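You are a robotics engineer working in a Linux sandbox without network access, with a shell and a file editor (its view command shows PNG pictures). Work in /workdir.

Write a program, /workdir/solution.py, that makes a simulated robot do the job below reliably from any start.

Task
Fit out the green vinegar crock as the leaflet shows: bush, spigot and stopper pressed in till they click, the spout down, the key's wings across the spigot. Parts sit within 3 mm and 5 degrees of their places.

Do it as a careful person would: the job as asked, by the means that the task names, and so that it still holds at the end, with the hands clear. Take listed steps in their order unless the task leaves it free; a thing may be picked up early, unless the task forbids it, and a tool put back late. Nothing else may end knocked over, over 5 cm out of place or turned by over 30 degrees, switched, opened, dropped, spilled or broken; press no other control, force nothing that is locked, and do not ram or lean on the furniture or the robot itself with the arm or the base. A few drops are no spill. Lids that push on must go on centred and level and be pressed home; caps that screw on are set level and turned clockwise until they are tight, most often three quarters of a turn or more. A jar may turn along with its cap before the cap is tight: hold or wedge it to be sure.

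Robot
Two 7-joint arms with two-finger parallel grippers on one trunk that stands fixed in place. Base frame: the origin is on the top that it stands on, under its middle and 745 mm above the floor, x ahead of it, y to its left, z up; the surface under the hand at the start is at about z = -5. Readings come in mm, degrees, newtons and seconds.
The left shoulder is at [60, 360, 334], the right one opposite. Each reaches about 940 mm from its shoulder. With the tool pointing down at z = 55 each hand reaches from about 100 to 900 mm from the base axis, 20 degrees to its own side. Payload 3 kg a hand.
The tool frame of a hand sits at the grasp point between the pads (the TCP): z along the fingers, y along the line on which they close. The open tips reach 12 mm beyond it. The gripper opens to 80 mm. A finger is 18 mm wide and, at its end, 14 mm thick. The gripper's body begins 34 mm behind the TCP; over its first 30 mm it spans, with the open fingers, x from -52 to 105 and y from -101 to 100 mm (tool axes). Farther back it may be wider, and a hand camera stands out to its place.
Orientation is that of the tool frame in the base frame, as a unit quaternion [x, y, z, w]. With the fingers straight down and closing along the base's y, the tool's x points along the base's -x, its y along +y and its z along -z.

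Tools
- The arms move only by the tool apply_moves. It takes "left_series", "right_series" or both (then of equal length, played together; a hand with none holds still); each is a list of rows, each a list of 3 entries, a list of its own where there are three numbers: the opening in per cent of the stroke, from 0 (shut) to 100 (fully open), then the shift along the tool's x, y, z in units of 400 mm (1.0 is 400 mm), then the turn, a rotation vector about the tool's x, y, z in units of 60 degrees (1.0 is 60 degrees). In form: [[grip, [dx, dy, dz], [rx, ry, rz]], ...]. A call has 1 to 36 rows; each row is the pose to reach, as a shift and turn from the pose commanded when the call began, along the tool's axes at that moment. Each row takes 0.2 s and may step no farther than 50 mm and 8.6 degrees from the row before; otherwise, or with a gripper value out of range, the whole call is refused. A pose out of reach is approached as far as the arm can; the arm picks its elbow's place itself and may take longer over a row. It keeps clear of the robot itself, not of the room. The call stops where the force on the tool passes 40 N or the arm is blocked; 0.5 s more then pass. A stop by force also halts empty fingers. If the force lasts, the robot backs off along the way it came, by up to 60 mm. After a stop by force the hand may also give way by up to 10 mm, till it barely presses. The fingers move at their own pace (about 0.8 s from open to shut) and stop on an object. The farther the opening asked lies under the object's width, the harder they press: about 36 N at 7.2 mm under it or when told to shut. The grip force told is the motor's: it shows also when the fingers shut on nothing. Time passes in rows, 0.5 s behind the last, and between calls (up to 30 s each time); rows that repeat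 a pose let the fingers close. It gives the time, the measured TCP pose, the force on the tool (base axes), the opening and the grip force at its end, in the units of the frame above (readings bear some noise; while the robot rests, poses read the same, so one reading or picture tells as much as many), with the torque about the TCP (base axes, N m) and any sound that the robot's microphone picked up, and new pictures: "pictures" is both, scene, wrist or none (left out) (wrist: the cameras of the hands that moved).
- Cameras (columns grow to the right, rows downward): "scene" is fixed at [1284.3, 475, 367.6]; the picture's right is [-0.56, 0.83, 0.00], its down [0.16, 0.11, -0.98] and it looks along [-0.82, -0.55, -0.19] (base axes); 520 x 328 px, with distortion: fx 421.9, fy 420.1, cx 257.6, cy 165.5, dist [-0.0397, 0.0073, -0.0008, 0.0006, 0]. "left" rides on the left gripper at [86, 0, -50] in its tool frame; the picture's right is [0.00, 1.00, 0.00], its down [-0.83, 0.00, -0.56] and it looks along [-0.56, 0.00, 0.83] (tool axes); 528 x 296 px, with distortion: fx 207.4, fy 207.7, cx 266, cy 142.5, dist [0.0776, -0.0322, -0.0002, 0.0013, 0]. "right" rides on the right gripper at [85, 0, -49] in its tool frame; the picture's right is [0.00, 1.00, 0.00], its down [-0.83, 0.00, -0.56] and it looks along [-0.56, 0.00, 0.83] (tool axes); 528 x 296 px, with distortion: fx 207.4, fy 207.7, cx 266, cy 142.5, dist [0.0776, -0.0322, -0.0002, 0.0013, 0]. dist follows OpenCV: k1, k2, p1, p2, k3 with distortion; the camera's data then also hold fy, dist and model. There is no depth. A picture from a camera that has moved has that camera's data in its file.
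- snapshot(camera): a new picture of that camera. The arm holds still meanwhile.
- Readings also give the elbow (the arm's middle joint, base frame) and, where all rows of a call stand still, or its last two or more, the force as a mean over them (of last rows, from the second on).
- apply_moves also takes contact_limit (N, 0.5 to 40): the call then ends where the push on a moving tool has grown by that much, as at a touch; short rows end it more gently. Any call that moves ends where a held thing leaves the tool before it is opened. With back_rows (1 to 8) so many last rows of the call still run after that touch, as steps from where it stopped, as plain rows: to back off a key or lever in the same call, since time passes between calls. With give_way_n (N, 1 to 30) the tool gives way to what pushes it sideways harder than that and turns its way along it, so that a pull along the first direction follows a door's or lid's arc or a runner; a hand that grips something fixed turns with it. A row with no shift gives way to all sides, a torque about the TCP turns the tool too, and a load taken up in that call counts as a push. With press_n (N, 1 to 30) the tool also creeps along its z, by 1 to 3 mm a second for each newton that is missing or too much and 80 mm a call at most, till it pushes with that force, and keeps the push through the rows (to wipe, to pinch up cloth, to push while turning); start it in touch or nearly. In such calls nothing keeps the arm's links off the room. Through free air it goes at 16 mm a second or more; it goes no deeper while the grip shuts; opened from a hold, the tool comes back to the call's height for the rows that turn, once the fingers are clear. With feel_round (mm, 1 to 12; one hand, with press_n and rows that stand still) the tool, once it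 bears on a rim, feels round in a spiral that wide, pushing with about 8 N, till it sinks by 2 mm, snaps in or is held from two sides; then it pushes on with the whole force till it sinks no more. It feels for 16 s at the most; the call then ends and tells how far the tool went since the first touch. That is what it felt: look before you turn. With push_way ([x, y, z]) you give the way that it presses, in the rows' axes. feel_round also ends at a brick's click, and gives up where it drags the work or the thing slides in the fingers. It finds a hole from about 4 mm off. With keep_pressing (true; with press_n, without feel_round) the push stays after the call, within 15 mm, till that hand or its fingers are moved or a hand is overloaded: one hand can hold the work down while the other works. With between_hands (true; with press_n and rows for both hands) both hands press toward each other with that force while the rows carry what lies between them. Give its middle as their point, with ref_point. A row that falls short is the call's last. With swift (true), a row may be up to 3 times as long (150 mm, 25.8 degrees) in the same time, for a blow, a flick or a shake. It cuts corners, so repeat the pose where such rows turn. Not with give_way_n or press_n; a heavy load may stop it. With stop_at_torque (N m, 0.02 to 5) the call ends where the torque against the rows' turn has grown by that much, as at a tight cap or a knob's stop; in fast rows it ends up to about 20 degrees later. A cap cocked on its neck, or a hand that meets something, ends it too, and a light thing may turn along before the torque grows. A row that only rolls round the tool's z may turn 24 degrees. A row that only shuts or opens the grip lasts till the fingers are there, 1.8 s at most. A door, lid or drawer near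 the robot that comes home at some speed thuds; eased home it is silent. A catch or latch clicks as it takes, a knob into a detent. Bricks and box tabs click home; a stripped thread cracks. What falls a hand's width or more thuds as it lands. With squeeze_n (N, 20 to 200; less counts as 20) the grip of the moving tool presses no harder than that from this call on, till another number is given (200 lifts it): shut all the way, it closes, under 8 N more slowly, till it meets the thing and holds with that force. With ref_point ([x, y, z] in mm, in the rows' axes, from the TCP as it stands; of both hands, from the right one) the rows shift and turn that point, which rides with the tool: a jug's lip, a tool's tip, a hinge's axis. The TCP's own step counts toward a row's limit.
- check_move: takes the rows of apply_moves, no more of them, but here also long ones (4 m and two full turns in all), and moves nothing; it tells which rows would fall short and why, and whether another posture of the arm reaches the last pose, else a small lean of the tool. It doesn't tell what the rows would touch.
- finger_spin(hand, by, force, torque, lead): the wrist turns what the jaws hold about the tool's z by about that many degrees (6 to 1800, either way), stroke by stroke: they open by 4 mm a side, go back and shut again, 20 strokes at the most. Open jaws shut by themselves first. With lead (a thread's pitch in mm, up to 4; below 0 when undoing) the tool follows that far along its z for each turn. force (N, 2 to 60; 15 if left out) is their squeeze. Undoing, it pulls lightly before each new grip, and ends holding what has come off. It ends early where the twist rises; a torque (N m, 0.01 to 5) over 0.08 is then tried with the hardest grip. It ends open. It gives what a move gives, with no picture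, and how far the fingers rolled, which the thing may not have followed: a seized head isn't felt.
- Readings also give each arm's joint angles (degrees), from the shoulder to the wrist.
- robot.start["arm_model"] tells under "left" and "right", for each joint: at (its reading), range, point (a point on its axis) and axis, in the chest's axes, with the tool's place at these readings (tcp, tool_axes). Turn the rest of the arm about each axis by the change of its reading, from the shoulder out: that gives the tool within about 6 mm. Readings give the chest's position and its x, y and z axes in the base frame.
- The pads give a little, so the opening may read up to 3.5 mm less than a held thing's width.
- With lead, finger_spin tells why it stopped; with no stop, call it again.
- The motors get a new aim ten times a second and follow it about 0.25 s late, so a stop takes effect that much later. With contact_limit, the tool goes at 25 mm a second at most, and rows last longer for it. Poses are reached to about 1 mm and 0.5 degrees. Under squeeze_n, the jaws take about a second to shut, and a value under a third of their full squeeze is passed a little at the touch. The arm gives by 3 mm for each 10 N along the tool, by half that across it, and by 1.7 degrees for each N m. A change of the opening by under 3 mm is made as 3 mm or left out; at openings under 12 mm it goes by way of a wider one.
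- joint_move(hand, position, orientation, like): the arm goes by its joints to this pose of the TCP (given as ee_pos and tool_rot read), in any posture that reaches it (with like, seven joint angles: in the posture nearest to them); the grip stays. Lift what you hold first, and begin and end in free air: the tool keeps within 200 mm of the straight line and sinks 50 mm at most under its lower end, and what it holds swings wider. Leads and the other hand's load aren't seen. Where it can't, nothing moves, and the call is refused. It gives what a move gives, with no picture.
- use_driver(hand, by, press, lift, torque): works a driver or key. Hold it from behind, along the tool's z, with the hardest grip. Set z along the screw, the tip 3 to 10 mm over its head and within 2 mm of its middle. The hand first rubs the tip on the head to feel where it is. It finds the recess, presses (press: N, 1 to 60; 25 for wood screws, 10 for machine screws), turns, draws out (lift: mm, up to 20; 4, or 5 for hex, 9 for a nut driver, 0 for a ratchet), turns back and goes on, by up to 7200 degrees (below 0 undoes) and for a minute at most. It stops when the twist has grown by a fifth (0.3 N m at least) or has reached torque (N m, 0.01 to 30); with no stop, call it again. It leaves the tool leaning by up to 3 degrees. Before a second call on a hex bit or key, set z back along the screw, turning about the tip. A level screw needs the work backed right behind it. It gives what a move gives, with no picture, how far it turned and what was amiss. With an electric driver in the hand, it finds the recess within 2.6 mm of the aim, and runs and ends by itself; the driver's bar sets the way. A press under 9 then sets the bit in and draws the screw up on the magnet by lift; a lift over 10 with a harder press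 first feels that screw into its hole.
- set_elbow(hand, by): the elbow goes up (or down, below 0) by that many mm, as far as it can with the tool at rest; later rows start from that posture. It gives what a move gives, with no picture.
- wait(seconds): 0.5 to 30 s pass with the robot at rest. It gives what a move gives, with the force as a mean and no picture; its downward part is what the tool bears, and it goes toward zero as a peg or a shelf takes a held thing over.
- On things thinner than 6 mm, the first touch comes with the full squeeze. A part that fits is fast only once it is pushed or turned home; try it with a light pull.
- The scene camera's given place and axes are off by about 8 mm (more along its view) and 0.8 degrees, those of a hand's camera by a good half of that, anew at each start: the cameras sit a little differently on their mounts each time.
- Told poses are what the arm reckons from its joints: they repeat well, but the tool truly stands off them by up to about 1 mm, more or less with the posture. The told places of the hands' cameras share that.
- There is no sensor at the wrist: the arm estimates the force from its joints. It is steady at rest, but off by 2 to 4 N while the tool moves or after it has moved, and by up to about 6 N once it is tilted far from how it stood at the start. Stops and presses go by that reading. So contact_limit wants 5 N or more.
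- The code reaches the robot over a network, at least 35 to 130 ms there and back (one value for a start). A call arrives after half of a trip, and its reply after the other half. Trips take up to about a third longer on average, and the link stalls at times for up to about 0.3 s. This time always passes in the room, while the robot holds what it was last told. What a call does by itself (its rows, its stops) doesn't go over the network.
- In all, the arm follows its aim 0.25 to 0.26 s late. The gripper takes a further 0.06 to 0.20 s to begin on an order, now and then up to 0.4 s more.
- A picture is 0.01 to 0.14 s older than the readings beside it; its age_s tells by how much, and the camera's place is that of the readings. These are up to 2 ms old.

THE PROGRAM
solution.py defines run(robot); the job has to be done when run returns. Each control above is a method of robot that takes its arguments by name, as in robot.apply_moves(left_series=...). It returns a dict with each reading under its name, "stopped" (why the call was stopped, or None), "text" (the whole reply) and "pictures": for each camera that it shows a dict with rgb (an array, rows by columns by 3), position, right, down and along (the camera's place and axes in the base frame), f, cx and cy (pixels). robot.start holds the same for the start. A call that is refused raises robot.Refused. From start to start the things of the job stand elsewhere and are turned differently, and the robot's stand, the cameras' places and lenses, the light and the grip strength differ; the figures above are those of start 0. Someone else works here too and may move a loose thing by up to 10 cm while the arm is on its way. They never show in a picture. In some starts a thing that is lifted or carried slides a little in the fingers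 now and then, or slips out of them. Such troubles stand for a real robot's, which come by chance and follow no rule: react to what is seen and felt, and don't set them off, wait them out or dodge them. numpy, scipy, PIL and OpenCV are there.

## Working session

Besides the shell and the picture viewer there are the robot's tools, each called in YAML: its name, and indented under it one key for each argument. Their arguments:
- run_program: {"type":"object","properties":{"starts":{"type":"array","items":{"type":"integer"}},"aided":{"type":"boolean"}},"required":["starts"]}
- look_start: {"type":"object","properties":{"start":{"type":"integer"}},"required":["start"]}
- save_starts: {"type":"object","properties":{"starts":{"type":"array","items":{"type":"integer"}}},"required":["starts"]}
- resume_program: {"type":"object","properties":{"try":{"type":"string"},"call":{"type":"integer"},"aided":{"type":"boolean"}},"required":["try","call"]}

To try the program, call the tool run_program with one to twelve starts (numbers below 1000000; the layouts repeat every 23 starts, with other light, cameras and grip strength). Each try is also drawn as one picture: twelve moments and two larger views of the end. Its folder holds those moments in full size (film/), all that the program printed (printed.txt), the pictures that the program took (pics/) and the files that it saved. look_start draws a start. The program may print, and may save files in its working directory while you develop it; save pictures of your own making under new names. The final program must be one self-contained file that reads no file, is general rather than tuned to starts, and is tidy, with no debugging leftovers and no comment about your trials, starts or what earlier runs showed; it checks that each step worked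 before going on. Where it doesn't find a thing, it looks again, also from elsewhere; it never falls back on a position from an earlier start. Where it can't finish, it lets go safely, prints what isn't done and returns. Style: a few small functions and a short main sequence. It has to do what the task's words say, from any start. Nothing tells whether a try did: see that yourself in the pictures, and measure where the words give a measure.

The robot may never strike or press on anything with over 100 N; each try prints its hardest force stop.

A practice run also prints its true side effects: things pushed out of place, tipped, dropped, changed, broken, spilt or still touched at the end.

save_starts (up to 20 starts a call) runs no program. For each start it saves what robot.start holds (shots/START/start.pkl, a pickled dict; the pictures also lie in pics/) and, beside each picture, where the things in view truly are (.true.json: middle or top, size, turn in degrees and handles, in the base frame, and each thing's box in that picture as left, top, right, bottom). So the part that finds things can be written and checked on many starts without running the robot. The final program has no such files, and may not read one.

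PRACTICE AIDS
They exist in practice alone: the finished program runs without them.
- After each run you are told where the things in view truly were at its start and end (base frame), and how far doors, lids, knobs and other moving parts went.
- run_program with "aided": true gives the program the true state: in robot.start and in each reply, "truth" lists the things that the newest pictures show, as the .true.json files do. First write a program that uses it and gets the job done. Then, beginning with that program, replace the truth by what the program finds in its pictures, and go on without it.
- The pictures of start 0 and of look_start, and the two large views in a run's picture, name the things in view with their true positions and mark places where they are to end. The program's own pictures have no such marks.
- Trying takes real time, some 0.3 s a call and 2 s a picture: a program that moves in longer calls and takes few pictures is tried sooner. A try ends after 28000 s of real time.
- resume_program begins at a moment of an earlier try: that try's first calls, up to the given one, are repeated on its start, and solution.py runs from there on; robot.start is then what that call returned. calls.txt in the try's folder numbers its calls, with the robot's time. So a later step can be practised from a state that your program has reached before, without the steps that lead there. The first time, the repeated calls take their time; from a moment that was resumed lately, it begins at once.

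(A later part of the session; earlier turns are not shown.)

View /workdir/v/ov.png

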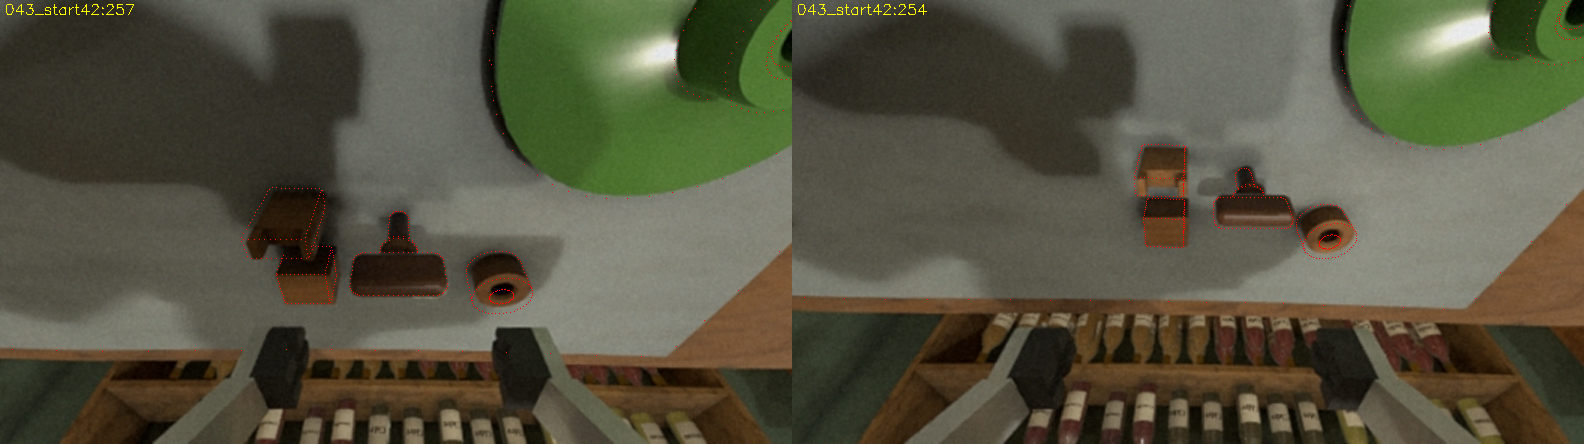

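```bash
cd /workdir && ./mk.sh && wc -l src/*.py solution.py && cat mk.sh && cat /tmp/mA.txt 2>/dev/null | tail -30; ps aux | grep -c "mock.py"
```

```text
   127 src/a_geom.py
   104 src/b_models.py
   148 src/c_view.py
   148 src/d_find.py
   317 src/e_arm.py
   506 src/f_task.py
    17 src/y_truth.py
    40 src/z_dbg.py
  1407 solution.py
  2814 total
#!/bin/bash
cd /workdir; cat src/a_geom.py src/b_models.py src/c_view.py src/d_find.py src/e_arm.py src/f_task.py src/y_truth.py "$@" src/z_dbg.py > solution.py; python3 -m py_compile solution.py
0 3  bus:r60/332 spi:l75/378 loose spi:r55/254 key:l15/263 loose key:r30/259 gra:l5/199 lid:l5/82 cup:r10/89 sto:l10/124 66s
0 15  bus:r60/320 spi:l75/377 loose spi:r45/232 key:l15/255 loose key:r35/236 gra:l0/151 lid:l5/80 cup:r5/88 sto:l10/124 78s
0 19  bus:r60/326 spi:r65/269 keyP:l0/0 t0 key:l15/258 loose key:r30/232 gra:l20/279 lid:l0/69 cup:l15/151 sto:l25/153 104s
0 1  cupS:r0/0 t0 bus:r60/328 spi:l75/373 loose spi:r55/254 key:l15/250 loose key:r30/257 gra:r0/109 lid:l5/84 cup:r5/86 sto:l25/148 87s
0 10  bus:r45/363 spi:r60/341 key:r5/259 loose key:r35/325 gra:r0/113 lid:r0/89 cup:r0/72 sto:l10/153 76s
0 0  bus:r45/334 spi:r65/308 key:l15/251 loose key:r35/255 gra:l10/189 lid:l5/87 cup:r5/79 sto:l10/170 73s
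0 4  bus:r60/327 spi:r65/279 key:l35/274 loose key:r30/235 gra:l10/189 lid:l0/68 cup:l5/111 sto:l55/222 98s
2
```

```bash
cd /workdir && cat src/f_task.py
```

```text
# ---------------------------------------------------------------- looking round

def loose_parts():
    return [part for part in PARTS if not part.started and not part.fitted]


def survey(arms, attempt):
    """Find the board, the crock and the loose parts, first from high up and then from closer by."""
    views = []
    for arm in arms:
        x, y = 420 + 50 * np.sin(2 * attempt), arm.shoulder[1] * (0.55 + 0.2 * (attempt % 2))
        arm.reach(pose(x, y, 460, yaw=180) @ pose(pitch=-28) @ DOWN, rest=1)
        arm.calibrate()
        views.append(arm.look())
    BOARD.at = find_board(views)
    CROCK.at = find_crock(views)
    views = [look_at(arms, apply(BOARD.at, [0, 280, 0]), 360).look()]
    front = heading(CROCK.at[:3, 0]) + np.array([-30, 0, 30])
    close = side_views(look_at(arms, apply(CROCK.at, [30, 0, 180]), 200, yaws=front, slants=(30, 40)))
    CROCK.at, agree = measure(CROCK, around(CROCK.at, 5) + around(slide(CROCK, CROCK.at, close[0], 12)[1], 5), close)
    check(CROCK, "close", agree)
    if agree < 0.38:
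        raise Lost("the crock is not seen clearly")
    BOARD.at[2, 3] = CROCK.at[2, 3]
    views += [close[0], look_at(arms, apply(BOARD.at, [0, -280, 0]), 360).look()]
    for part in PARTS:
        part.at = CROCK.at @ part.sticks if part.started else None
    for part in sorted(loose_parts(), key=lambda part: -np.ptp(part.cloud, axis=0).prod()):
        sure, at = find_part(part, views, BOARD.at[:3, 3], (180, 450))
        part.at = at if sure > 1.1 else None
        check(part, "survey")


def search(part, arms):
    """Look for the part from one place after another, beginning where it was last."""
    spots = apply(BOARD.at, [(x, side * y, 0) for x, y in ((-70, 160), (110, 130), (-70, 370), (110, 370)) for side in (1, -1)])
    if part.spot is not None:
        spots = sorted([part.spot, *spots], key=lambda spot: norm(spot - part.spot))
    part.sticks, part.strayed, best = None, True, (0.95, None)
    for spot in spots:
        views = side_views(look_at(arms, spot, 260, slants=(0, 10, 25)))
        best = max(best, find_strayed(part, views, spot), key=lambda b: b[0])
        if best[0] > 1.2:
            break
    if best[1] is None:
        raise Lost(f"the {part.name} is not in sight")
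    part.at = best[1]
    check(part, "search")


# ---------------------------------------------------------------- planning

@dataclass
class Grasp:
    arm: Arm
    at: np.ndarray          # the tool's pose in the part's frame
    width: float            # the part's width between the pads
    proper: bool = True     # whether it is square on the handle


def seats(part):
    return [CROCK.at @ part.seat @ pose(yaw=turn) for turn in part.turns]


def nearest_seat(part):
    return min(seats(part), key=lambda seat: norm(turn_between(seat, part.at)))


def plan_seating(part, arm, grasp, room):
    """The cost, the part's turn in its seat and, where the crock could slide or tip, the other hand's pose on the rim.

    Where the hands have no room for that, the part is only set in loosely, to be pressed home with a better grasp.
    """
    goals, best = [seat @ grasp for seat in ([part.at] if part.started else seats(part))], (np.inf, None, None)
    rims = [pose(yaw=side) @ pose(54.5, 0, 202, yaw=flip) @ pose(pitch=lean) @ DOWN
            for side in (ROUND[3:10] if part is KEY else ROUND) for flip in (90, 270) for lean in range(-30, 31, 15)]
    hover = (0, 0, 75) if part.started else (0, 0, 45) + seats(part)[0][:3, 2] * (part.depth + 10)
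    for cost, (_, turn) in itertools.islice(easiest([arm], goals, room, part.width + PLAY, hover=hover), 3):
        if part not in TAP:
            return cost, turn, None
        if not part.started:
            best = min(best, (cost + (130 if part is KEY else 230), turn, None), key=lambda b: b[0])
        poses = [pose(z=z) @ goals[turn] @ pose(y=y) for y, z in ((0, 0), (-30, 35), (30, 35))]
        busy = np.concatenate([np.r_[hand_spheres(at, 80), arm.links(joints)]
                               for at in poses if (joints := arm.solve(at)) is not None])
        for more, (_, i) in itertools.islice(easiest([arm.other], [CROCK.at @ rim for rim in rims], room, 40, busy), 1):
            best = min(best, (cost + more, turn, rims[i]), key=lambda b: b[0])
    return best


def off_ground(part, tool):
    """This pose of the tool in the part's frame, lifted if the fingertips would else meet what the part lies on."""
    tips = tool[2, 3] + 12 * tool[2, 2] - 9 * abs(tool[2, 0])
    return inv(part.at) @ pose(z=max(0, part.at[2, 3] - grounded(part, part.at)[2, 3] + 0.5 - tips)) @ tool


def grasp_on(part, turn, lean):
    """The tool's pose on the part's handle. A leaning finger reaches lower, so it is set higher over a flange."""
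    handle = part.handle + (min(abs(lean), 30) / 10 if part in (KEY, LID, STOPPER) else 0)
    return off_ground(part, part.at @ pose(z=handle, pitch=lean, yaw=turn) @ DOWN @ pose(z=-2.5))


def plan_grasp(part, arms, room):
    """The grasp that best suits both where the part lies and where it goes; None if there is none."""
    choices = list(itertools.product(part.turns, range(-min(part.lean, 100), 66, 5)))
    grasps = [grasp_on(part, *choice) for choice in choices]
    seating, best = {}, (np.inf, None)
    for cost, (arm, i) in easiest(arms, [part.at @ grasp for grasp in grasps], room, part.width + PLAY):
        if cost > best[0] - min((c for c in seating.values() if c < np.inf), default=0) + 40:
            break
        kind = arm, choices[i] if part.started else choices[i][1]
        if kind not in seating:
            seating[kind] = plan_seating(part, arm, grasps[i], room)[0]
        best = min(best, (cost + seating[kind], Grasp(arm, grasps[i], part.width)), key=lambda b: b[0])
    note("cost", best[0])
    return best[1]


def can_stand(part, grasp):
    """Whether a hand with this grasp can stand the part upright."""
    if not grasp or not grasp.proper or part in (KEY, CUP):
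        return False
    tool = grounded(part, pose()) @ grasp.at
    return tool[2, 2] < -0.22 and (hand_spheres(tool, part.width) @ [0, 0, 1, -1]).min() > 7


def pinch(part, tool):
    """This pose of the tool in the part's frame, centred on what lies between the pads, and the width of that."""
    grasp = off_ground(part, tool)
    x, y, z = apply(inv(grasp), part.cloud).T
    between = y[np.maximum(abs(x), z) < max(12, np.maximum(abs(x), z).min() + 3)]
    return grasp @ pose(y=between.min() + np.ptp(between) / 2), np.ptp(between)


def plan_shift(part, arms, room):
    """The grasp with which the part is best stood up elsewhere, or else any that moves it."""
    turns = ROUND[::3] if part is SPIGOT else part.turns
    grasps = [(grasp_on(part, turn, lean), part.width, True)
              for turn in turns for lean in range(-part.lean, part.lean + 1, 4)]
    grasps += [(*pinch(part, pose(*apply(part.at, [0, 0, z]), pitch=tilt, yaw=yaw) @ DOWN), False)
               for z in np.linspace(part.cloud[:, 2].min() + 5, part.cloud[:, 2].max() - 5, 4)
               for tilt in (-35, 0, 20) for yaw in heading(part.at[:3, 2]) + np.array(ROUND)]
    grasps = [grasp for grasp in grasps if 6 < grasp[1] < 80 - PLAY]
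    ways = easiest(arms, [part.at @ grasp[0] for grasp in grasps], room, [grasp[1] + PLAY for grasp in grasps])
    best = (np.inf, None)
    for cost, (arm, i) in itertools.takewhile(lambda way: way[0] < best[0], ways):
        grasp = Grasp(arm, *grasps[i])
        cost += (0 if can_stand(part, grasp) else 120) + (0 if grasp.proper else grasp.width)
        best = min(best, (cost, grasp), key=lambda b: b[0])
    return best[1]


def open_places(arm, resting):
    """Roomy places where the hand can put its part down with these axes: one for each turn and side of the crock."""
    room, grasp, resting, kinds = Room(), inv(arm.hold), grounded(arm.load, resting), {}
    resting[2, 3] -= min(0, *hand_spheres(resting @ grasp, arm.span + 24)[len(HAND):] @ [0, 0, 1, -1])
    spots = [apply(BOARD.at, [(x, side * y, 0) for x in range(-105, 106, 30) for y in range(110, 381, 30)])
             for side in (1, -1)]
    spots = [spot for half in spots for spot in half[room.tree.query(half + (0, 0, 40))[0].argsort()[-20:]]]
    places = [pose(*spot, yaw=yaw) @ resting for spot in spots for yaw in ROUND]
    for _, (_, i) in easiest([arm], [place @ grasp for place in places], room, arm.span + 24):
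        kinds.setdefault((i < len(places) / 2, i % len(ROUND)), places[i])
    return kinds.values()


def free_place(arm):
    """Where to put the held part so that it and the part now due can be taken for their seats.

    Failing that, a place from which it can be stood up will do, and failing that it is tipped over.
    """
    part, arms = arm.load, [arm, arm.other]

    def ready():
        return all(plan_grasp(one, arms, Room(one)) for one in {part, loose_parts()[0]})

    def standable():
        return can_stand(part, plan_shift(part, arms, Room(part)))

    tipped = sorted((pose(pitch=tilt) @ DOWN @ arm.hold for tilt in range(-50, 51, 20)), key=lambda at: -at[2, 2])
    options = [(pose(), ready)] if can_stand(part, arm.grasp) else []
    for resting, suits in options + [(arm.origin, ready), (arm.origin, standable)] + [(at, None) for at in tipped]:
        for place in open_places(arm, resting):
            part.at = place
            suitable, part.at = suits is None or suits(), None
            if suitable:
                return place
    raise Trouble(f"there is no room to put the {part.name} down")


def way_out(arm):
    """Poses that lift the held part, after drawing it out from under the crock's belly or tap if it lies there."""
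    room = Room(BOARD, *PARTS)
    body = np.r_[hand_spheres(arm.tool, arm.span), np.insert(apply(arm.origin, arm.load.cloud[::10]), 3, 0, 1)]
    shifts = sorted(itertools.product(range(-60, 61, 15), repeat=2), key=norm)
    shift = next((shift for shift in shifts
                  if all(room.clearance(body + (*shift, z, 0)) > 6 for z in range(15, 120, 8))), (0, 0))
    return [pose(*step) @ arm.tool for step in ((0, 0, 12), (*shift, 15), (*shift, 50))]


# ---------------------------------------------------------------- handling

def take(arm, goal, width, slack=4, play=PLAY):
    """Come down on the goal and shut the fingers on something that wide."""
    if arm.move(pose(z=25) @ goal, goal, grip=width + play, step=3, contact_limit=8):
        if gap(arm.tool, goal) > 4:
            arm.missed.append(goal)
            raise Trouble(f"the {arm.side} hand met something on its way down")
        arm.move(pose(z=1) @ arm.tool, rest=1)
    arm.move(grip=0, rest=5, squeeze_n=60)
    arm.span = arm.read("gripper_width")
    if arm.span < 5 or abs(arm.span - width) > slack:
        raise Trouble(f"the {arm.side} hand did not get a proper grip")
    arm.tare()


def let_go(arm, out=(0, 0, 0)):
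    """Open the fingers and draw them off. A pad that clings to the thing is given time to come free."""
    arm.load, wide = None, arm.grip or min(arm.read("gripper_width") + PLAY, 80)
    arm.move(grip=wide, rest=4)
    for waits in range(25):
        here, away = arm.tool, pose(*np.multiply(out, 12)) @ arm.tool
        if arm.read("gripper_width") > wide - 0.7 or waits > 15:
            arm.move(away, pose(z=25) @ away, step=3, contact_limit=11)
            if not arm.reply["stopped"]:
                break
        note("CAUGHT")
        arm.move(here, step=5, rest=30)
    else:
        raise Trouble(f"the {arm.side} hand does not come free")
    arm.move(pose(z=50) @ away, step=12)
    arm.move(grip=80, rest=2)


def close_in(part, grasp):
    """Bring the hand over the part and measure it on the way; tells whether it is still where it was thought to be."""
    arm, planned, part.spot = grasp.arm, part.at @ grasp.at, part.at[:3, 3]
    park(arm.other)
    travel(arm, pose(z=75) @ planned, grip=80)
    views = side_views(arm)
    if (at := track(part, views)) is None and part.started:
        track_crock(views, WHOLE)
    part.at = at
    check(part, "hover")
    if part.at is None or gap(planned, part.at @ grasp.at) > 15 or norm(turn_between(planned, part.at @ grasp.at)) > 20:
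        return False
    arm.reach(pose(z=35) @ part.at @ grasp.at, grip=min(grasp.width + 24, 80), step=15, rest=2)
    views.append(arm.look())
    if (at := track(part, views[2:])) is None or gap(part.at, at) > 4:
        return False
    part.at, _ = measure(part, [part.at], views)
    check(part, "near")
    return True


def pick(part, arms, plan):
    """Take the part, following it if it is moved meanwhile; gives the arm that holds it."""
    for _ in range(4):
        if part.at is None:
            search(part, arms)
        if (grasp := plan(part, arms, Room(part))) is None:
            raise Trouble(f"no hand can take the {part.name} as it lies")
        note("plan", part.name, grasp.arm.side, angle(grasp.at[:3, 2], [0, 0, -1]), plan.__name__, grasp.width, grasp.proper)
        if close_in(part, grasp):
            break
    else:
        part.at = None
        raise Trouble(f"the {part.name} does not stay put")
    arm, goal = grasp.arm, part.at @ off_ground(part, part.at @ grasp.at)
    arm.grasp, arm.origin, part.at = grasp, part.at, part.at if part.started else None
    take(arm, goal, grasp.width, 4 if grasp.proper else 40)
    arm.load, arm.hold = part, pose(y=-(inv(arm.tool) @ goal)[1, 3]) @ inv(arm.tool) @ arm.origin
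    if not part.started:
        arm.seen = arm.hold
        arm.seen, arm.clarity = follow_slide(arm, [arm.look()], 3.5)
        arm.reach(*way_out(arm), step=12)
    return arm


def put_down(arm, place):
    part, goal = arm.load, place @ inv(arm.hold)
    travel(arm, pose(z=35) @ goal)
    arm.move(pose(z=-3) @ goal, step=2, contact_limit=5)
    let_go(arm)
    part.at, part.spot = place, place[:3, 3]


def make_ready(part, arms):
    """If the part cannot be taken for its seat, set aside the loose part in its way, or else stand it up in the open."""
    for _ in range(3):
        if part.at is None:
            search(part, arms)
        if part.started or plan_grasp(part, arms, Room(part)):
            return
        near = [other for other in loose_parts() if other.at is not None and 0 < gap(other.at, part.at) < 200]
        moved = next((other for other in near if plan_grasp(part, arms, Room(part, other))), part)
        arm = pick(moved, arms, plan_shift)
        put_down(arm, free_place(arm))
        search(moved, arms)


def follow_slide(arm, views, slack):
    """How the held part now looks in the hand, and how clearly. A slide of more than the slack corrects its hold."""
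    pitches = (0,) if arm.load in (BUSH, SPIGOT) else (0, -12, 12)
    slides = [pose(x, 0, z, pitch=pitch) for x in (0, -5, 5) for z in (0, -4, 4, 8) for pitch in pitches]
    fits = in_hand(arm.load, [slid @ arm.seen for slid in slides], views, arm.mount, max(pitches) / 4)
    seen, agree = max(fits, key=lambda fit: fit[1] + 0.12 * (fit is fits[0]))
    slid = seen @ inv(arm.seen)
    note("slid", slack, slid[:3, 3], turn_between(pose(), slid), fits[0][1], agree)
    if gap(pose(), slid) > slack or norm(turn_between(pose(), slid)) > 1.5 * slack:
        arm.hold, arm.seen = slid @ arm.hold, seen
    return seen, agree


def steady_crock(arm, rim):
    """Pinch the crock's rim."""
    goal = CROCK.at @ rim
    travel(arm, pose(z=45) @ goal, grip=40, rest=1)
    at, agree = measure(CROCK, around(CROCK.at, 4), [arm.look()], LID.mouth, yaw=0)
    check(CROCK, "rim", agree, (at - CROCK.at)[:3, 3], at=at)
    if gap(at, CROCK.at) > 10 or agree < 0.25:
        raise Lost("the crock is not where it was")
    take(arm, blend(goal, at @ rim, 0.5), 11, play=29)


def press(arm, way, force, limit, until=lambda: False):
    """Inch along the way, by the limit at most and giving way to the sides, until the push is that force."""
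    start = arm.tool
    for _ in range(40):
        felt = arm.read("wrist_force") - arm.rest_force
        missing, sideways = force + felt @ way, felt - (felt @ way) * way
        if abs(missing) < 2.5 or until() or abs((arm.tool - start)[:3, 3] @ way) > limit:
            break
        shift = way * np.clip(missing / 4, -3, 1.4) + sideways / 10 * (norm(sideways) > 4.5)
        if stopped := arm.move(pose(*shift) @ arm.tool, rest=2):
            raise Trouble(stopped)
    note("press", force, missing, _, sideways)
    return missing < 2.5


def short(arm):
    """How far the held part still stands out of its seat."""
    return (inv(seats(arm.load)[0]) @ arm.tool @ arm.hold)[2, 3]


def withdraw(arm):
    """Draw the held part back from its seat and give up this attempt."""
    part = arm.load
    part.at = part.sticks = None
    back = pose(*seats(part)[0][:3, 2] * (part.depth + 10 - short(arm))) @ arm.tool
    arm.move(back, pose(z=35) @ back, step=6)
    raise Askew(f"the {part.name} did not go into its hole")


def enter(arm, seat):
    """Bring the held part into the mouth of its seat, feeling for the hole if it lands on the rim."""
    part, goal, way = arm.load, seat @ inv(arm.hold), -seat[:3, 2]
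    arm.reach(pose(*-way * (part.depth + 5)) @ goal, step=12, within=0.8)
    check(part, "before", at=arm.tool @ arm.hold, look=arm)
    arm.tare()
    arm.move(pose(*way * 3) @ goal, step=2.5, contact_limit=7)
    note("short", short(arm))
    if short(arm) > part.depth - 7:
        press(arm, way, 10, 6)
    if short(arm) > part.depth - 5:
        arm.move(rest=8, press_n=8, feel_round=4, push_way=(way @ goal[:3, :3]).tolist())
        press(arm, way, 10, 6)
    if short(arm) > part.depth - 5:
        withdraw(arm)
    part.at, part.sticks = arm.tool @ arm.hold, inv(CROCK.at) @ arm.tool @ arm.hold


def clicks_due(part):
    """How many of the catches up to this part's have not been heard to take, or have popped open since."""
    return sum(other.snaps for other in PARTS[:PARTS.index(part) + 1]) - Arm.clicks


def press_home(arm, steadied, again):
    """Push the held part in, firmly if the crock is steady; tells whether it bore the push in its seat."""
    part, way = arm.load, -seats(arm.load)[0][:3, 2]
    force = 8 if part in TAP and not steadied else 33 if part.snaps else 20
    if steadied:
        press(arm.other, DOWN[:3, 2], 22, 8)
    bore = press(arm, way, force, short(arm) + 7, lambda: part.snaps and clicks_due(part) < 1)
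    unheard = max(clicks_due(part), 0) * part.snaps
    clicked = part.snaps and not unheard
    press(arm, way, 2, 12)
    note("short", short(arm), Arm.clicks)
    if steadied:
        press(arm.other, DOWN[:3, 2], 0, 3)
    if not (again or clicked or bore and short(arm) < part.depth / 2):
        withdraw(arm)
    if again and bore and short(arm) < 1.5:     # what again bears the whole force in its seat has clicked unheard
        Arm.clicks += unheard
    part.at, part.sticks = arm.tool @ arm.hold, inv(CROCK.at) @ arm.tool @ arm.hold
    return clicked or bore and short(arm) < 1.5


def count_as(part, fitted):
    """Count the part as a piece of the crock, or else as sitting loosely in its seat."""
    part.fitted, part.at, part.sticks = (True, None, None) if fitted else (False, seats(part)[0], part.seat)
    CROCK.model[2:] = [Solid(solid.profile, other.seat @ solid.at, solid.slab, solid.stretch)
                       for other in PARTS if other.fitted for solid in other.model]


def looks_seated(part, views):
    """Whether the pictures show the part in its seat and turned the right way."""
    seat = nearest_seat(part)
    at, agree = max((refine(part, start, views, [2, 2, 2, 1, 1, 5], seat) for start in (seat, part.at)),
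                    key=lambda fit: fit[1])
    note("seated", (inv(seat) @ at)[:3, 3], turn_between(seat, at), agree)
    check(part, "nominal", at=seat)
    return agree > 0.35 and (part.snaps or ((inv(seat) @ at)[2, 3] < 3 and abs(turn_between(seat, at)[2]) * (part is KEY) < 4))


def insert(arm):
    """Bring the held part to its seat, press it home and let go of it."""
    part, again = arm.load, arm.load.started
    _, turn, rim = plan_seating(part, arm, inv(arm.hold), Room(part))
    if turn is None:
        raise Trouble(f"the hands have no room to fit the {part.name}")
    if not again:
        travel(arm, pose(z=35) @ seats(part)[turn] @ pose(z=part.depth + 10) @ inv(arm.hold))
    if rim is not None:
        steady_crock(arm.other, rim)
    if not again:
        views, hold = side_views(arm), arm.hold
        if follow_slide(arm, views, 2)[1] < 0.42 * arm.clarity:
            raise Askew(f"the {part.name} sits askew in the fingers")
        if norm(turn_between(hold, arm.hold)) > 5:
            raise Trouble(f"the {part.name} has turned in the fingers")
        track_crock(views, part.mouth)
        enter(arm, seats(part)[turn])
    elif part is KEY:
        arm.move(frame(nearest_seat(part)[:3, :3], part.at[:3, 3]) @ inv(arm.hold), rest=1)
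    home = press_home(arm, rim is not None, again)
    let_go(arm, part.at[:3, 2])
    home = home and looks_seated(part, side_views(arm))
    if rim is not None:
        park(arm)
        let_go(arm.other)
    if home and not (part.snaps and clicks_due(part) > 0):
        count_as(part, fitted=True)


def clear_hands(arms, keep=None):
    """Let go of everything but the part to keep, putting a loose part back first, and move the free hands away."""
    for arm in arms:
        if (arm.load.started if arm.load else arm.tool[2, 3] < 350):
            let_go(arm)
    for arm in sorted(arms, key=lambda arm: (arm.load is not None, -arm.tool[2, 3])):
        if arm.load not in (None, keep):
            put_down(arm, free_place(arm) if arm.load.strayed else arm.origin)
        if arm.load is None and BOARD.at is not None:
            park(arm)


# ---------------------------------------------------------------- the job

def fit(part, arms):
    """Fit the part, starting afresh after each trouble unless it keeps coming back; tells whether the part is home."""
    lost, troubles = CROCK.at is None, []
    for attempt in range(20):
        try:
            if troubles:
                anew = lost or isinstance(troubles[-1], Askew) or len(troubles) % 3 == 0
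                clear_hands(arms, keep=None if anew else part)
            if lost:
                survey(arms, attempt)
                lost = False
            if not any(arm.load for arm in arms):
                make_ready(part, arms)
                pick(part, arms, plan_grasp)
            insert(next(arm for arm in arms if arm.load))
        except (Trouble, arms[0].robot.Refused) as trouble:
            print(f"{part.name}: {trouble}")
            note("TROUBLE", trouble)
            lost = lost or isinstance(trouble, Lost)
            troubles.append(trouble)
            if list(map(str, troubles)).count(str(trouble)) > 6:
                break
        if part.fitted:
            break
    return part.fitted


def next_part():
    """The first part that is not home. A spigot that pops loose under the key is pressed in again by its nose."""
    if SPIGOT.fitted and KEY.fitted and clicks_due(SPIGOT) > 0:
        SPIGOT.handle, SPIGOT.width = 55, 14
        count_as(SPIGOT, fitted=False)
    return next((part for part in PARTS if not part.fitted), None)


def run(robot):
    arms = left, right = Arm(robot, "left"), Arm(robot, "right")
    left.other, right.other = right, left
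    while part := next_part():
        note("=====", part.name)
        if not fit(part, arms):
            print("Not fitted:", ", ".join(part.name for part in PARTS if not part.fitted))
            break
    try:
        clear_hands(arms)
    except (Trouble, robot.Refused) as trouble:
        print(f"The hands are not parked: {trouble}")
```

```bash
cd /workdir && cat src/e_arm.py src/y_truth.py src/z_dbg.py
```

```text
# ---------------------------------------------------------------- moving

TRUNK = np.array([(-10, 0, z, 50 if z < 100 else 35) for z in range(0, 900, 30)], float)
BENDS = list(itertools.product([0], (0, -12), [0], (0, 14), [0], (0, -18, 18), (0, -45, 45)))


class Trouble(Exception):
    """A step did not go as it should."""


class Askew(Trouble):
    """The held part has to be put down and taken anew."""


class Lost(Trouble):
    """The crock has to be looked for."""


def hand_spheres(tool, opening):
    fingers = [(x, side * (opening / 2 + y), z, r) for side in (1, -1) for x, y, z, r in FINGER_SPHERES]
    spheres = np.r_[HAND, fingers]
    return np.c_[apply(tool, spheres[:, :3]), spheres[:, 3]]


def apart(spheres, others):
    return (norm(spheres[:, None, :3] - others[:, :3], axis=2) - spheres[:, 3:] - others[:, 3]).min()


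class Room:
    """The free space round the things as they are now known, and before the leaflet that leans behind the board."""

    def __init__(self, *ignored):
        clouds = [apply(t.at, t.cloud) for t in (BOARD, CROCK, *PARTS) if t.at is not None and t not in ignored]
        if BOARD.at is not None:
            clouds.append(apply(BOARD.at, [(-180 - 0.56 * z, y, z) for y in range(-20, 601, 20)
                                           for z in range(10, 271, 20)]))
        self.tree = cKDTree(np.concatenate([TRUNK[:, :3], *clouds]))

    def clearance(self, spheres):
        local = apply(inv(BOARD.at), spheres[:, :3])
        height = local[:, 2] + np.clip((abs(local[:, :2]) - (170, 450)).max(1), 0, 12)
        nearest = np.minimum(self.tree.query(spheres[:, :3])[0], height)
        return min((nearest - spheres[:, 3]).min(), apart(spheres, TRUNK))

    def has_place(self, part, at, view):
        """Whether the part could be there: not under the crock, not in anything else, and mostly in view."""
        cloud = apply(at, part.cloud[::11])
        on_cradle = cloud[:, 2].min() > BOARD.at[2, 3] + 3
        if gap(at, CROCK.at) < 75 or not (on_cradle or self.tree.query(cloud.mean(0))[0] > 10):
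            return False
        return (sample(view.clear, view.project(cloud)[None]) & ~hidden(cloud, view.eye, view.bodies(part))).mean() > 0.7


class Arm:
    clicks = 0      # how many catches hold, going by the sounds heard

    def __init__(self, robot, side):
        self.robot, self.side, self.reply = robot, side, robot.start
        self.mount, self.grip, self.missed = None, self.read("gripper_width"), []
        self.tare()
        self.other = self.load = self.hold = None       # the other arm, the held part and its pose in the tool's frame
        self.origin = self.grasp = self.span = None     # where and how the part was taken, and its width then
        self.seen = self.clarity = None                 # how it looks in the hand, and how clearly it showed at first
        model = robot.start["arm_model"][side]
        chest = frame(np.transpose(robot.start["chest axes"]), robot.start["chest position"])
        self.zero, self.limits = np.array(model["at"]), np.transpose(model["range"]) + [[6], [-6]]
        self.pivots, self.axes = apply(chest, model["point"]), unit(np.array(model["axis"]) @ chest[:3, :3].T)
        self.tip = chest @ frame(np.transpose(model["tool_axes"]), model["tcp"])
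        self.shoulder = self.pivots[0]
        self.home = pose(self.shoulder[0] + 380, self.shoulder[1] * 1.6, 430, 180, 0, 180)
        self.parked = np.r_[hand_spheres(self.home, 80), self.links(self.solve(self.home))]

    def read(self, name):
        return np.array(self.reply[f"{self.side}_{name}"], float)

    def tare(self):
        self.rest_force = self.read("wrist_force")

    def call(self, control, **arguments):
        reply = getattr(self.robot, control)(**arguments)
        sounds = "".join(line for line in reply["text"].splitlines() if line.startswith("heard"))
        Arm.clicks += sounds.count("snap") - sounds.count("pop")
        return reply

    @property
    def tool(self):
        return frame(Rotation.from_quat(self.read("tool_rot")).as_matrix(), self.read("ee_pos"))

    def forward(self, joints):
        """The tool's pose and the joints' pivots and axes at these joint angles."""
        link, pivots, axes = np.eye(4), [], []
        turns = Rotation.from_rotvec(self.axes * (joints - self.zero)[:, None], degrees=True).as_matrix()
        for pivot, axis, turn in zip(self.pivots, self.axes, turns):
            pivots.append(apply(link, pivot))
            axes.append(link[:3, :3] @ axis)
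            link = link @ frame(turn, pivot - turn @ pivot)
        return link @ self.tip, np.array(pivots), np.array(axes)

    def solve(self, goal, joints=None):
        """Joint angles with the elbow up that reach the goal, near the given ones if any; else None."""
        if joints is None:
            joints = self.zero.copy()
            swing = heading(goal[:3, 3] - self.shoulder) - heading(self.tip[:3, 3] - self.shoulder)
            joints[0] += swing * self.axes[0, 2]
            joints[:3] += np.array([-1, 0, 1]) * (joints[0] - np.clip(joints[0], -55, 55))     # the elbow shuns the trunk
            joints[6] += (heading(goal[:3, 1]) - heading(self.tip[:3, 1]) - swing) * self.axes[6, 2]
            joints[6] -= 360 * round((joints[6] - self.limits[:, 6].mean()) / 360)
        for _ in range(40):
            tool, pivots, axes = self.forward(joints)
            error = np.r_[goal[:3, 3] - tool[:3, 3], 4 * tool[:3, :3] @ turn_between(tool, goal)]
            if norm(error) < 0.5:
                return joints if joints[3] > 36 else None
            rates = np.r_[np.radians(np.cross(axes, tool[:3, 3] - pivots)).T, 4 * axes.T] * [1, 1, 0.3, 1, 1, 1, 1]
            step = rates.T @ np.linalg.solve(rates @ rates.T + 0.05 * np.eye(6), error) * [1, 1, 0.3, 1, 1, 1, 1]
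            joints = np.clip(joints + step / max(1, abs(step).max() / 15), *self.limits)
        return None

    def links(self, joints):
        """Spheres (x, y, z, radius) that cover the arm, from its foot to its wrist."""
        _, pivots, axes = self.forward(joints)
        centres = np.r_[np.linspace(pivots[1] - [0, 0, 300], pivots[1], 4), np.linspace(pivots[1], pivots[3], 4)[1:3],
                        [pivots[k] + side * axes[k] for k in (1, 3, 5) for side in (60, -60)],
                        np.linspace(pivots[3], pivots[4], 6)[1:]]
        return np.c_[centres, [100, 85] + [62] * (len(centres) - 2)]

    def spheres(self):
        return np.r_[hand_spheres(self.tool, 80), self.links(self.read("joint angles"))]

    def strain(self, joints):
        """How awkward a posture is: joints near their ends, the elbow swung out, the elbow or wrist nearly straight."""
        room = np.minimum(joints - self.limits[0], self.limits[1] - joints)
        return np.clip(20 - room, 0, None).sum() + abs(joints[2]) / 3 + max(0, 75 - joints[3]) + max(0, 20 - joints[5])

    def wariness(self, goal):
        """The cost of a pose for being like those that the hand has failed to get to."""
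        cost = sum(max(0, 150 - 6 * norm(turn_between(at, goal))) for at in self.missed if gap(at, goal) < 120)
        return cost if cost < 250 else np.inf

    def series(self, start, goals):
        """The rows for these poses. Their rotation vectors run on smoothly past half a turn."""
        rows, last = [], np.zeros(3)
        for goal in goals:
            turn = turn_between(start, goal)
            last = min(turn, turn - 360 * unit(turn), key=lambda same: norm(same - last))
            rows.append([float(np.clip(self.grip / 0.8, 0, 100)), ((inv(start) @ goal)[:3, 3] / 400).round(6).tolist(),
                         (last / 60).round(6).tolist()])
        return {f"{self.side}_series": rows}

    def can_follow(self, way):
        return "fall short" not in self.call("check_move", **self.series(self.tool, way))["text"]

    def move(self, *goals, grip=None, step=45, rest=0, **options):
        """Go through the poses in straight lines; tells why it stopped early, if it did."""
        self.grip = self.grip if grip is None else grip
        path = [self.tool]
        for a, b in zip((self.tool, *goals), goals):
            count = int(max(gap(a, b) / step, norm(turn_between(a, b)) / 7.5)) + 1
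            path += [blend(a, b, (i + 1) / count) for i in range(count)]
        path += [path[-1]] * rest
        for i in range(0, len(path) - 1, 36):
            self.reply = self.call("apply_moves", **self.series(path[i], path[i + 1:i + 37]), **options)
            if self.load and self.read("gripper_width") < 0.6 * self.span:
                name, self.load = self.load.name, None
                raise Trouble(f"the {name} slipped out of the fingers")
            if self.reply["stopped"] or "out of reach" in self.reply["text"]:
                return self.reply["stopped"] or f"the {self.side} hand fell short"
        return None

    def reach(self, *goals, within=1.5, **options):
        """Move through free air and make sure that the hand got there."""
        stopped = self.move(*goals, **options)
        for _ in range(3):
            if not stopped and within < gap(self.tool, goals[-1]) < 25:
                stopped = self.move(goals[-1], rest=1)
        if self.reply["stopped"] or gap(self.tool, goals[-1]) > 4:
            self.missed.append(goals[-1])
            raise Trouble(stopped or f"the {self.side} hand fell short")

    def shot(self):
        return self.call("snapshot", camera=self.side)["pictures"][self.side], self.tool, self.read("gripper_width")

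    def look(self):
        return View(*self.shot(), self.mount, self.load, self.hold)

    def calibrate(self):
        """Find the camera's mount from pictures of the fingers at several openings."""
        shots = []
        for grip in (16, 48, 80):
            self.move(grip=grip, rest=3)
            shots.append(self.shot())
        self.mount = find_mount(shots)


def tightness(clearance):
    return 400 / (clearance + 4) if clearance > 0 else np.inf


def crowding(room, hand):
    """The cost of the hand's nearness to things. Only its fingers may come close to the ground."""
    body, fingers = hand[:len(HAND)], hand[len(HAND):]
    if room.clearance(fingers) < -2:
        return np.inf
    return tightness(room.clearance(body) - 5) + tightness((room.tree.query(fingers[:, :3])[0] - fingers[:, 3]).min())


def cheapest(choices, *costs):
    """Yields (sum of the costs, choice), cheapest first. The later costs are only worked out as they are needed."""
    queue = [(0, i, choice, costs) for i, choice in enumerate(choices)]
    while queue and queue[0][0] < np.inf:
        total, i, choice, untried = heapq.heappop(queue)
        if untried:
            heapq.heappush(queue, (total + untried[0](*choice), i, choice, untried[1:]))
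        else:
            yield total, choice


def easiest(arms, goals, room, openings=80, avoid=None, hover=(0, 0, 75)):
    """Yields (cost, (arm, index)) for the tool poses that an arm can take and hover over, the easiest first."""
    openings = np.broadcast_to(openings, len(goals))
    rough = [crowding(room, hand_spheres(goal, opening)) + angle(goal[:3, 2], [0, 0, -1]) / 2
             if goal[2, 2] < -0.2 else np.inf for goal, opening in zip(goals, openings)]

    def posture(arm, i):
        costs = []
        for goal in (goals[i], pose(*hover) @ goals[i]):
            if (joints := arm.solve(goal)) is None:
                return np.inf
            links = arm.links(joints)
            body = np.r_[links[8:], hand_spheres(goal, openings[i])]
            others = np.r_[links[:3], arm.other.parked if avoid is None else avoid]
            costs.append(arm.strain(joints) + tightness(room.clearance(body[:-2 * len(FINGER_SPHERES)]) - 5)
                         + tightness((apart(body, others) - 20) / 3))
        return max(costs)

    return cheapest(itertools.product(arms, range(len(goals))),
                    lambda arm, i: rough[i] + abs(goals[i][1, 3] - arm.shoulder[1]) / 30,
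                    lambda arm, i: arm.wariness(goals[i]), posture)


def raised(arm, at, joints, height):
    """A pose over this one at that height, set upright and drawn in as far as the arm needs, with its joints."""
    out = (at[:3, 3] - arm.shoulder)[:2]
    height = max(height, at[2, 3])
    easy = pose(*arm.shoulder[:2] + unit(out) * np.clip(norm(out), 350, 680), height, 180, 0, heading(at[:3, 1]) + 90)
    for share in np.linspace(0, 1, 6):
        high = blend(frame(at[:3, :3], [*at[:2, 3], height]), easy, share)
        if (solved := arm.solve(high, joints)) is not None:
            return high, solved
    return at, joints


def travel(arm, goal, **options):
    """Go up as far as needed to pass everything, then across, with the joints bent aside if need be, then down."""
    room, other, now, last = Room(), arm.other.spheres(), arm.read("joint angles"), arm.solve(goal)
    load = np.empty((0, 3)) if arm.load is None else apply(arm.hold, arm.load.cloud[::20])
    ends = {height: (raised(arm, arm.tool, now, height), raised(arm, goal, last, height))
            for height in range(80, 431, 50) if last is not None}
    ways, blocked = {}, []

    def risk(height, bend):
        (up, first), (down, second) = ends[height]
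        span, tools, clearances = abs(second - first).max(), [], []
        shares = np.linspace(0, 1, min(int(span / 7) + 2, 35))[:, None]
        for joints in first + shares * (second - first) + np.sin(np.pi * shares) * bend * min(1, span / 60):
            joints = np.clip(joints, *arm.limits)
            tools.append(arm.forward(joints)[0])
            body = np.r_[hand_spheres(tools[-1], 80), arm.links(joints)[8:], np.insert(apply(tools[-1], load), 3, 0, 1)]
            clearances.append(min(room.clearance(body), apart(body, other) - 12, 30))
            if clearances[-1] <= 0 and len(tools) > 1:
                return np.inf
        ways[height, bend] = [up, *tools[1:-1], down, goal]
        return ((3 - np.divide(clearances, 10)) ** 4).sum()

    for cost, choice in cheapest(itertools.product(ends, BENDS), lambda height, bend: height / 100 + norm(bend) / 20, risk):
        if blocked.count(choice[0]) < 4 and arm.can_follow(ways[choice]):
            note("travel", arm.side, len(ways), len(blocked), cost, choice)
            return arm.reach(*ways[choice], **options)
        blocked.append(choice[0])
    arm.missed.append(goal)
    raise Trouble(f"the {arm.side} arm finds no free way")


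def park(arm):
    """Put the arm out of the other one's way, elbow up."""
    home = arm.home
    if gap(arm.tool, home) > 20:
        travel(arm, home)
    joints = arm.solve(home)
    if abs(joints - arm.read("joint angles")).max() > 15:
        arm.reply = arm.call("joint_move", hand=arm.side, position=home[:3, 3].tolist(), like=joints.tolist(),
                             orientation=Rotation.from_matrix(home[:3, :3]).as_quat().tolist())


def look_at(arms, point, distance, yaws=ROUND, slants=(0, 10)):
    """Point a camera at the point, from so many degrees off the vertical over it; gives its arm."""
    goals = [pose(*point, pitch=slant, yaw=yaw) @ pose(z=distance, pitch=-34) @ DOWN @ pose(-86, 0, 50)
             for yaw in yaws for slant in slants]
    for _, (arm, i) in easiest(arms, goals, Room(), hover=(0, 0, 0)):
        park(arm.other)
        travel(arm, goals[i], rest=1)
        return arm
    raise Trouble("no camera can get there")


def side_views(arm):
    """Two pictures from either side of where the hand is, as far apart as there is room for."""
    room, middle, views = Room(), arm.tool, []
    for side in (1, -1):
        for at in (middle @ pose(y=side * y) for y in (30, 15, 0)):
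            hand = hand_spheres(at, arm.read("gripper_width"))
            if room.clearance(hand) > 10 and apart(hand, arm.other.spheres()) > 20:
                break
        arm.move(at, step=25, rest=1)
        views.append(arm.look())
    arm.reach(middle, step=25, within=3)
    return views



def true_pose(name,t,z0=None):
    c=t['centre']
    if name=='crock': return pose(*c[:2],t['foot_top_z'][0],yaw=t['yaw']-90)@pose(-8.5)
    if name=='board': return pose(*c[:2],t['foot_top_z'][0]+12,yaw=t['yaw']-90)
    if name=='bush': return pose(*c,yaw=t['yaw']-90)@pose(1,pitch=90)
    if name=='spigot': return pose(*c,yaw=t['yaw']-90)@pose(-20.5,0,3.4,pitch=90)
    return pose(*c[:2],t['foot_top_z'][0],yaw=t['yaw']-90 if name=='key' else 0)
def check(thing,label,*more,at=None,look=None):
    if look is not None and _spy.truth: look.look()
    at=thing.at if at is None else at
    if at is None: return note('CHECK',label,thing.name,'none')
    if thing.name not in _spy.fresh: return note('CHECK',label,thing.name,'at',at[:3,3],*more)
    t=_spy.truth[thing.name]; mid={'crock':[8.2,0,105],'bush':[0,0,-1],'spigot':[3.4,0,20.5],'key':[0,0,22],'grate':[0,0,26],'lid':[0,0,20],'cup':[0,0,32],'stopper':[0,0,18.5]}[thing.name]
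    e=apply(at,mid)-t['centre']; yaw=heading(at[:3,2] if thing.name in('bush','spigot') else at[:3,0])
    note('CHECK',label,thing.name,'err',e.round(1),*(['yaw',round((yaw-t['yaw']+180)%180-90,1)] if thing.name in('crock','bush','spigot','key') else []),'tilt',t['tilt'],*more)

# ---- development harness (never part of the final program)
import pickle as _pk, traceback as _tb, re as _re
class _Spy:
    def __init__(s, r): s.r=r; s.start=r.start; s.Refused=r.Refused; s.n=0; s.log=open('log.txt','w'); s.truth={}; s.see(r.start); s.last=r.start
    def see(s, rep):
        if rep.get('truth') or not hasattr(s,'fresh'): s.fresh=[t['name'].split()[-1] for t in rep.get('truth') or []]
        for t in rep.get('truth') or []:
            k=t['name'].split()[-1]; o=s.truth.get(k); s.truth[k]=t
            P={p.name:p for p in PARTS}.get(k)
            if o and k not in('flap','board','wall','bar') and norm(np.subtract(o['centre'],t['centre']))>4 and not (P and (P.at is None or P.started) and s.n>34):
                s.log.write(f"# MOVED {k} {o['centre']} -> {t['centre']} yaw {o.get('yaw')}->{t.get('yaw')} tilt {t.get('tilt')}\n")
    def __getattr__(s, name):
        f=getattr(s.r,name)
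        def call(**k):
            rep=f(**k); s.n+=1; s.see(rep)
            side='left' if 'left_series' in k or 'left' in (k.get('hand'),k.get('camera')) else 'right'
            o={a:(np.round(b,2).tolist() if isinstance(b,list) else b) for a,b in k.items() if 'series' not in a}
            line=f'{s.n} {name} {side} {o}'
            if side+'_ee_pos' in rep:
                s.last=rep
                line+=f" t={rep['t']} p={rep[side+'_ee_pos']} F={rep[side+'_wrist_force']} w={rep[side+'_gripper_width']}/{rep[side+'_gripper_force']} q={np.round(rep[side+'_joint angles']).astype(int).tolist()}"
            extra=[l for l in rep['text'].split('\n') if not _re.match(r't:|left_|right_|chest|taken|\w+ joints allow',l)]
            s.log.write(line+' '+' | '.join(extra)+'\n'); s.log.flush()
            if name=='snapshot':
                _pk.dump(dict(pic=rep['pictures'][k['camera']],truth=rep.get('truth'),side=side,state=dict(at={t.name:t.at for t in (BOARD,CROCK,*PARTS)},started=[p.name for p in PARTS if p.started],fitted=[p.name for p in PARTS if p.fitted],mount=_arms[side].mount,hold=_arms[side].hold,load=_arms[side].load and _arms[side].load.name),last={a:b for a,b in s.last.items() if a not in('pictures','truth')}),open(f'{side[0]}_{s.n:03d}.pkl','wb'))
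            return rep
        return call
def note(*a):
    _spy.log.write('# '+' '.join(str(np.round(x,2)) if isinstance(x,(np.ndarray,float,np.floating)) else str(x) for x in a)+'\n'); _spy.log.flush()
_run=run
_arms={}; _init=Arm.__init__
def _init2(s,r,side): _init(s,r,side); _arms[side]=s
Arm.__init__=_init2
def run(robot):
    global _spy
    _spy=_Spy(robot)
    np.set_printoptions(suppress=True,linewidth=200)
    try: _run(_spy)
    except Exception as e: print(' < '.join(f'{f.name}:{f.lineno}' for f in _tb.extract_tb(e.__traceback__)[:0:-1]), repr(e)[:300])
```

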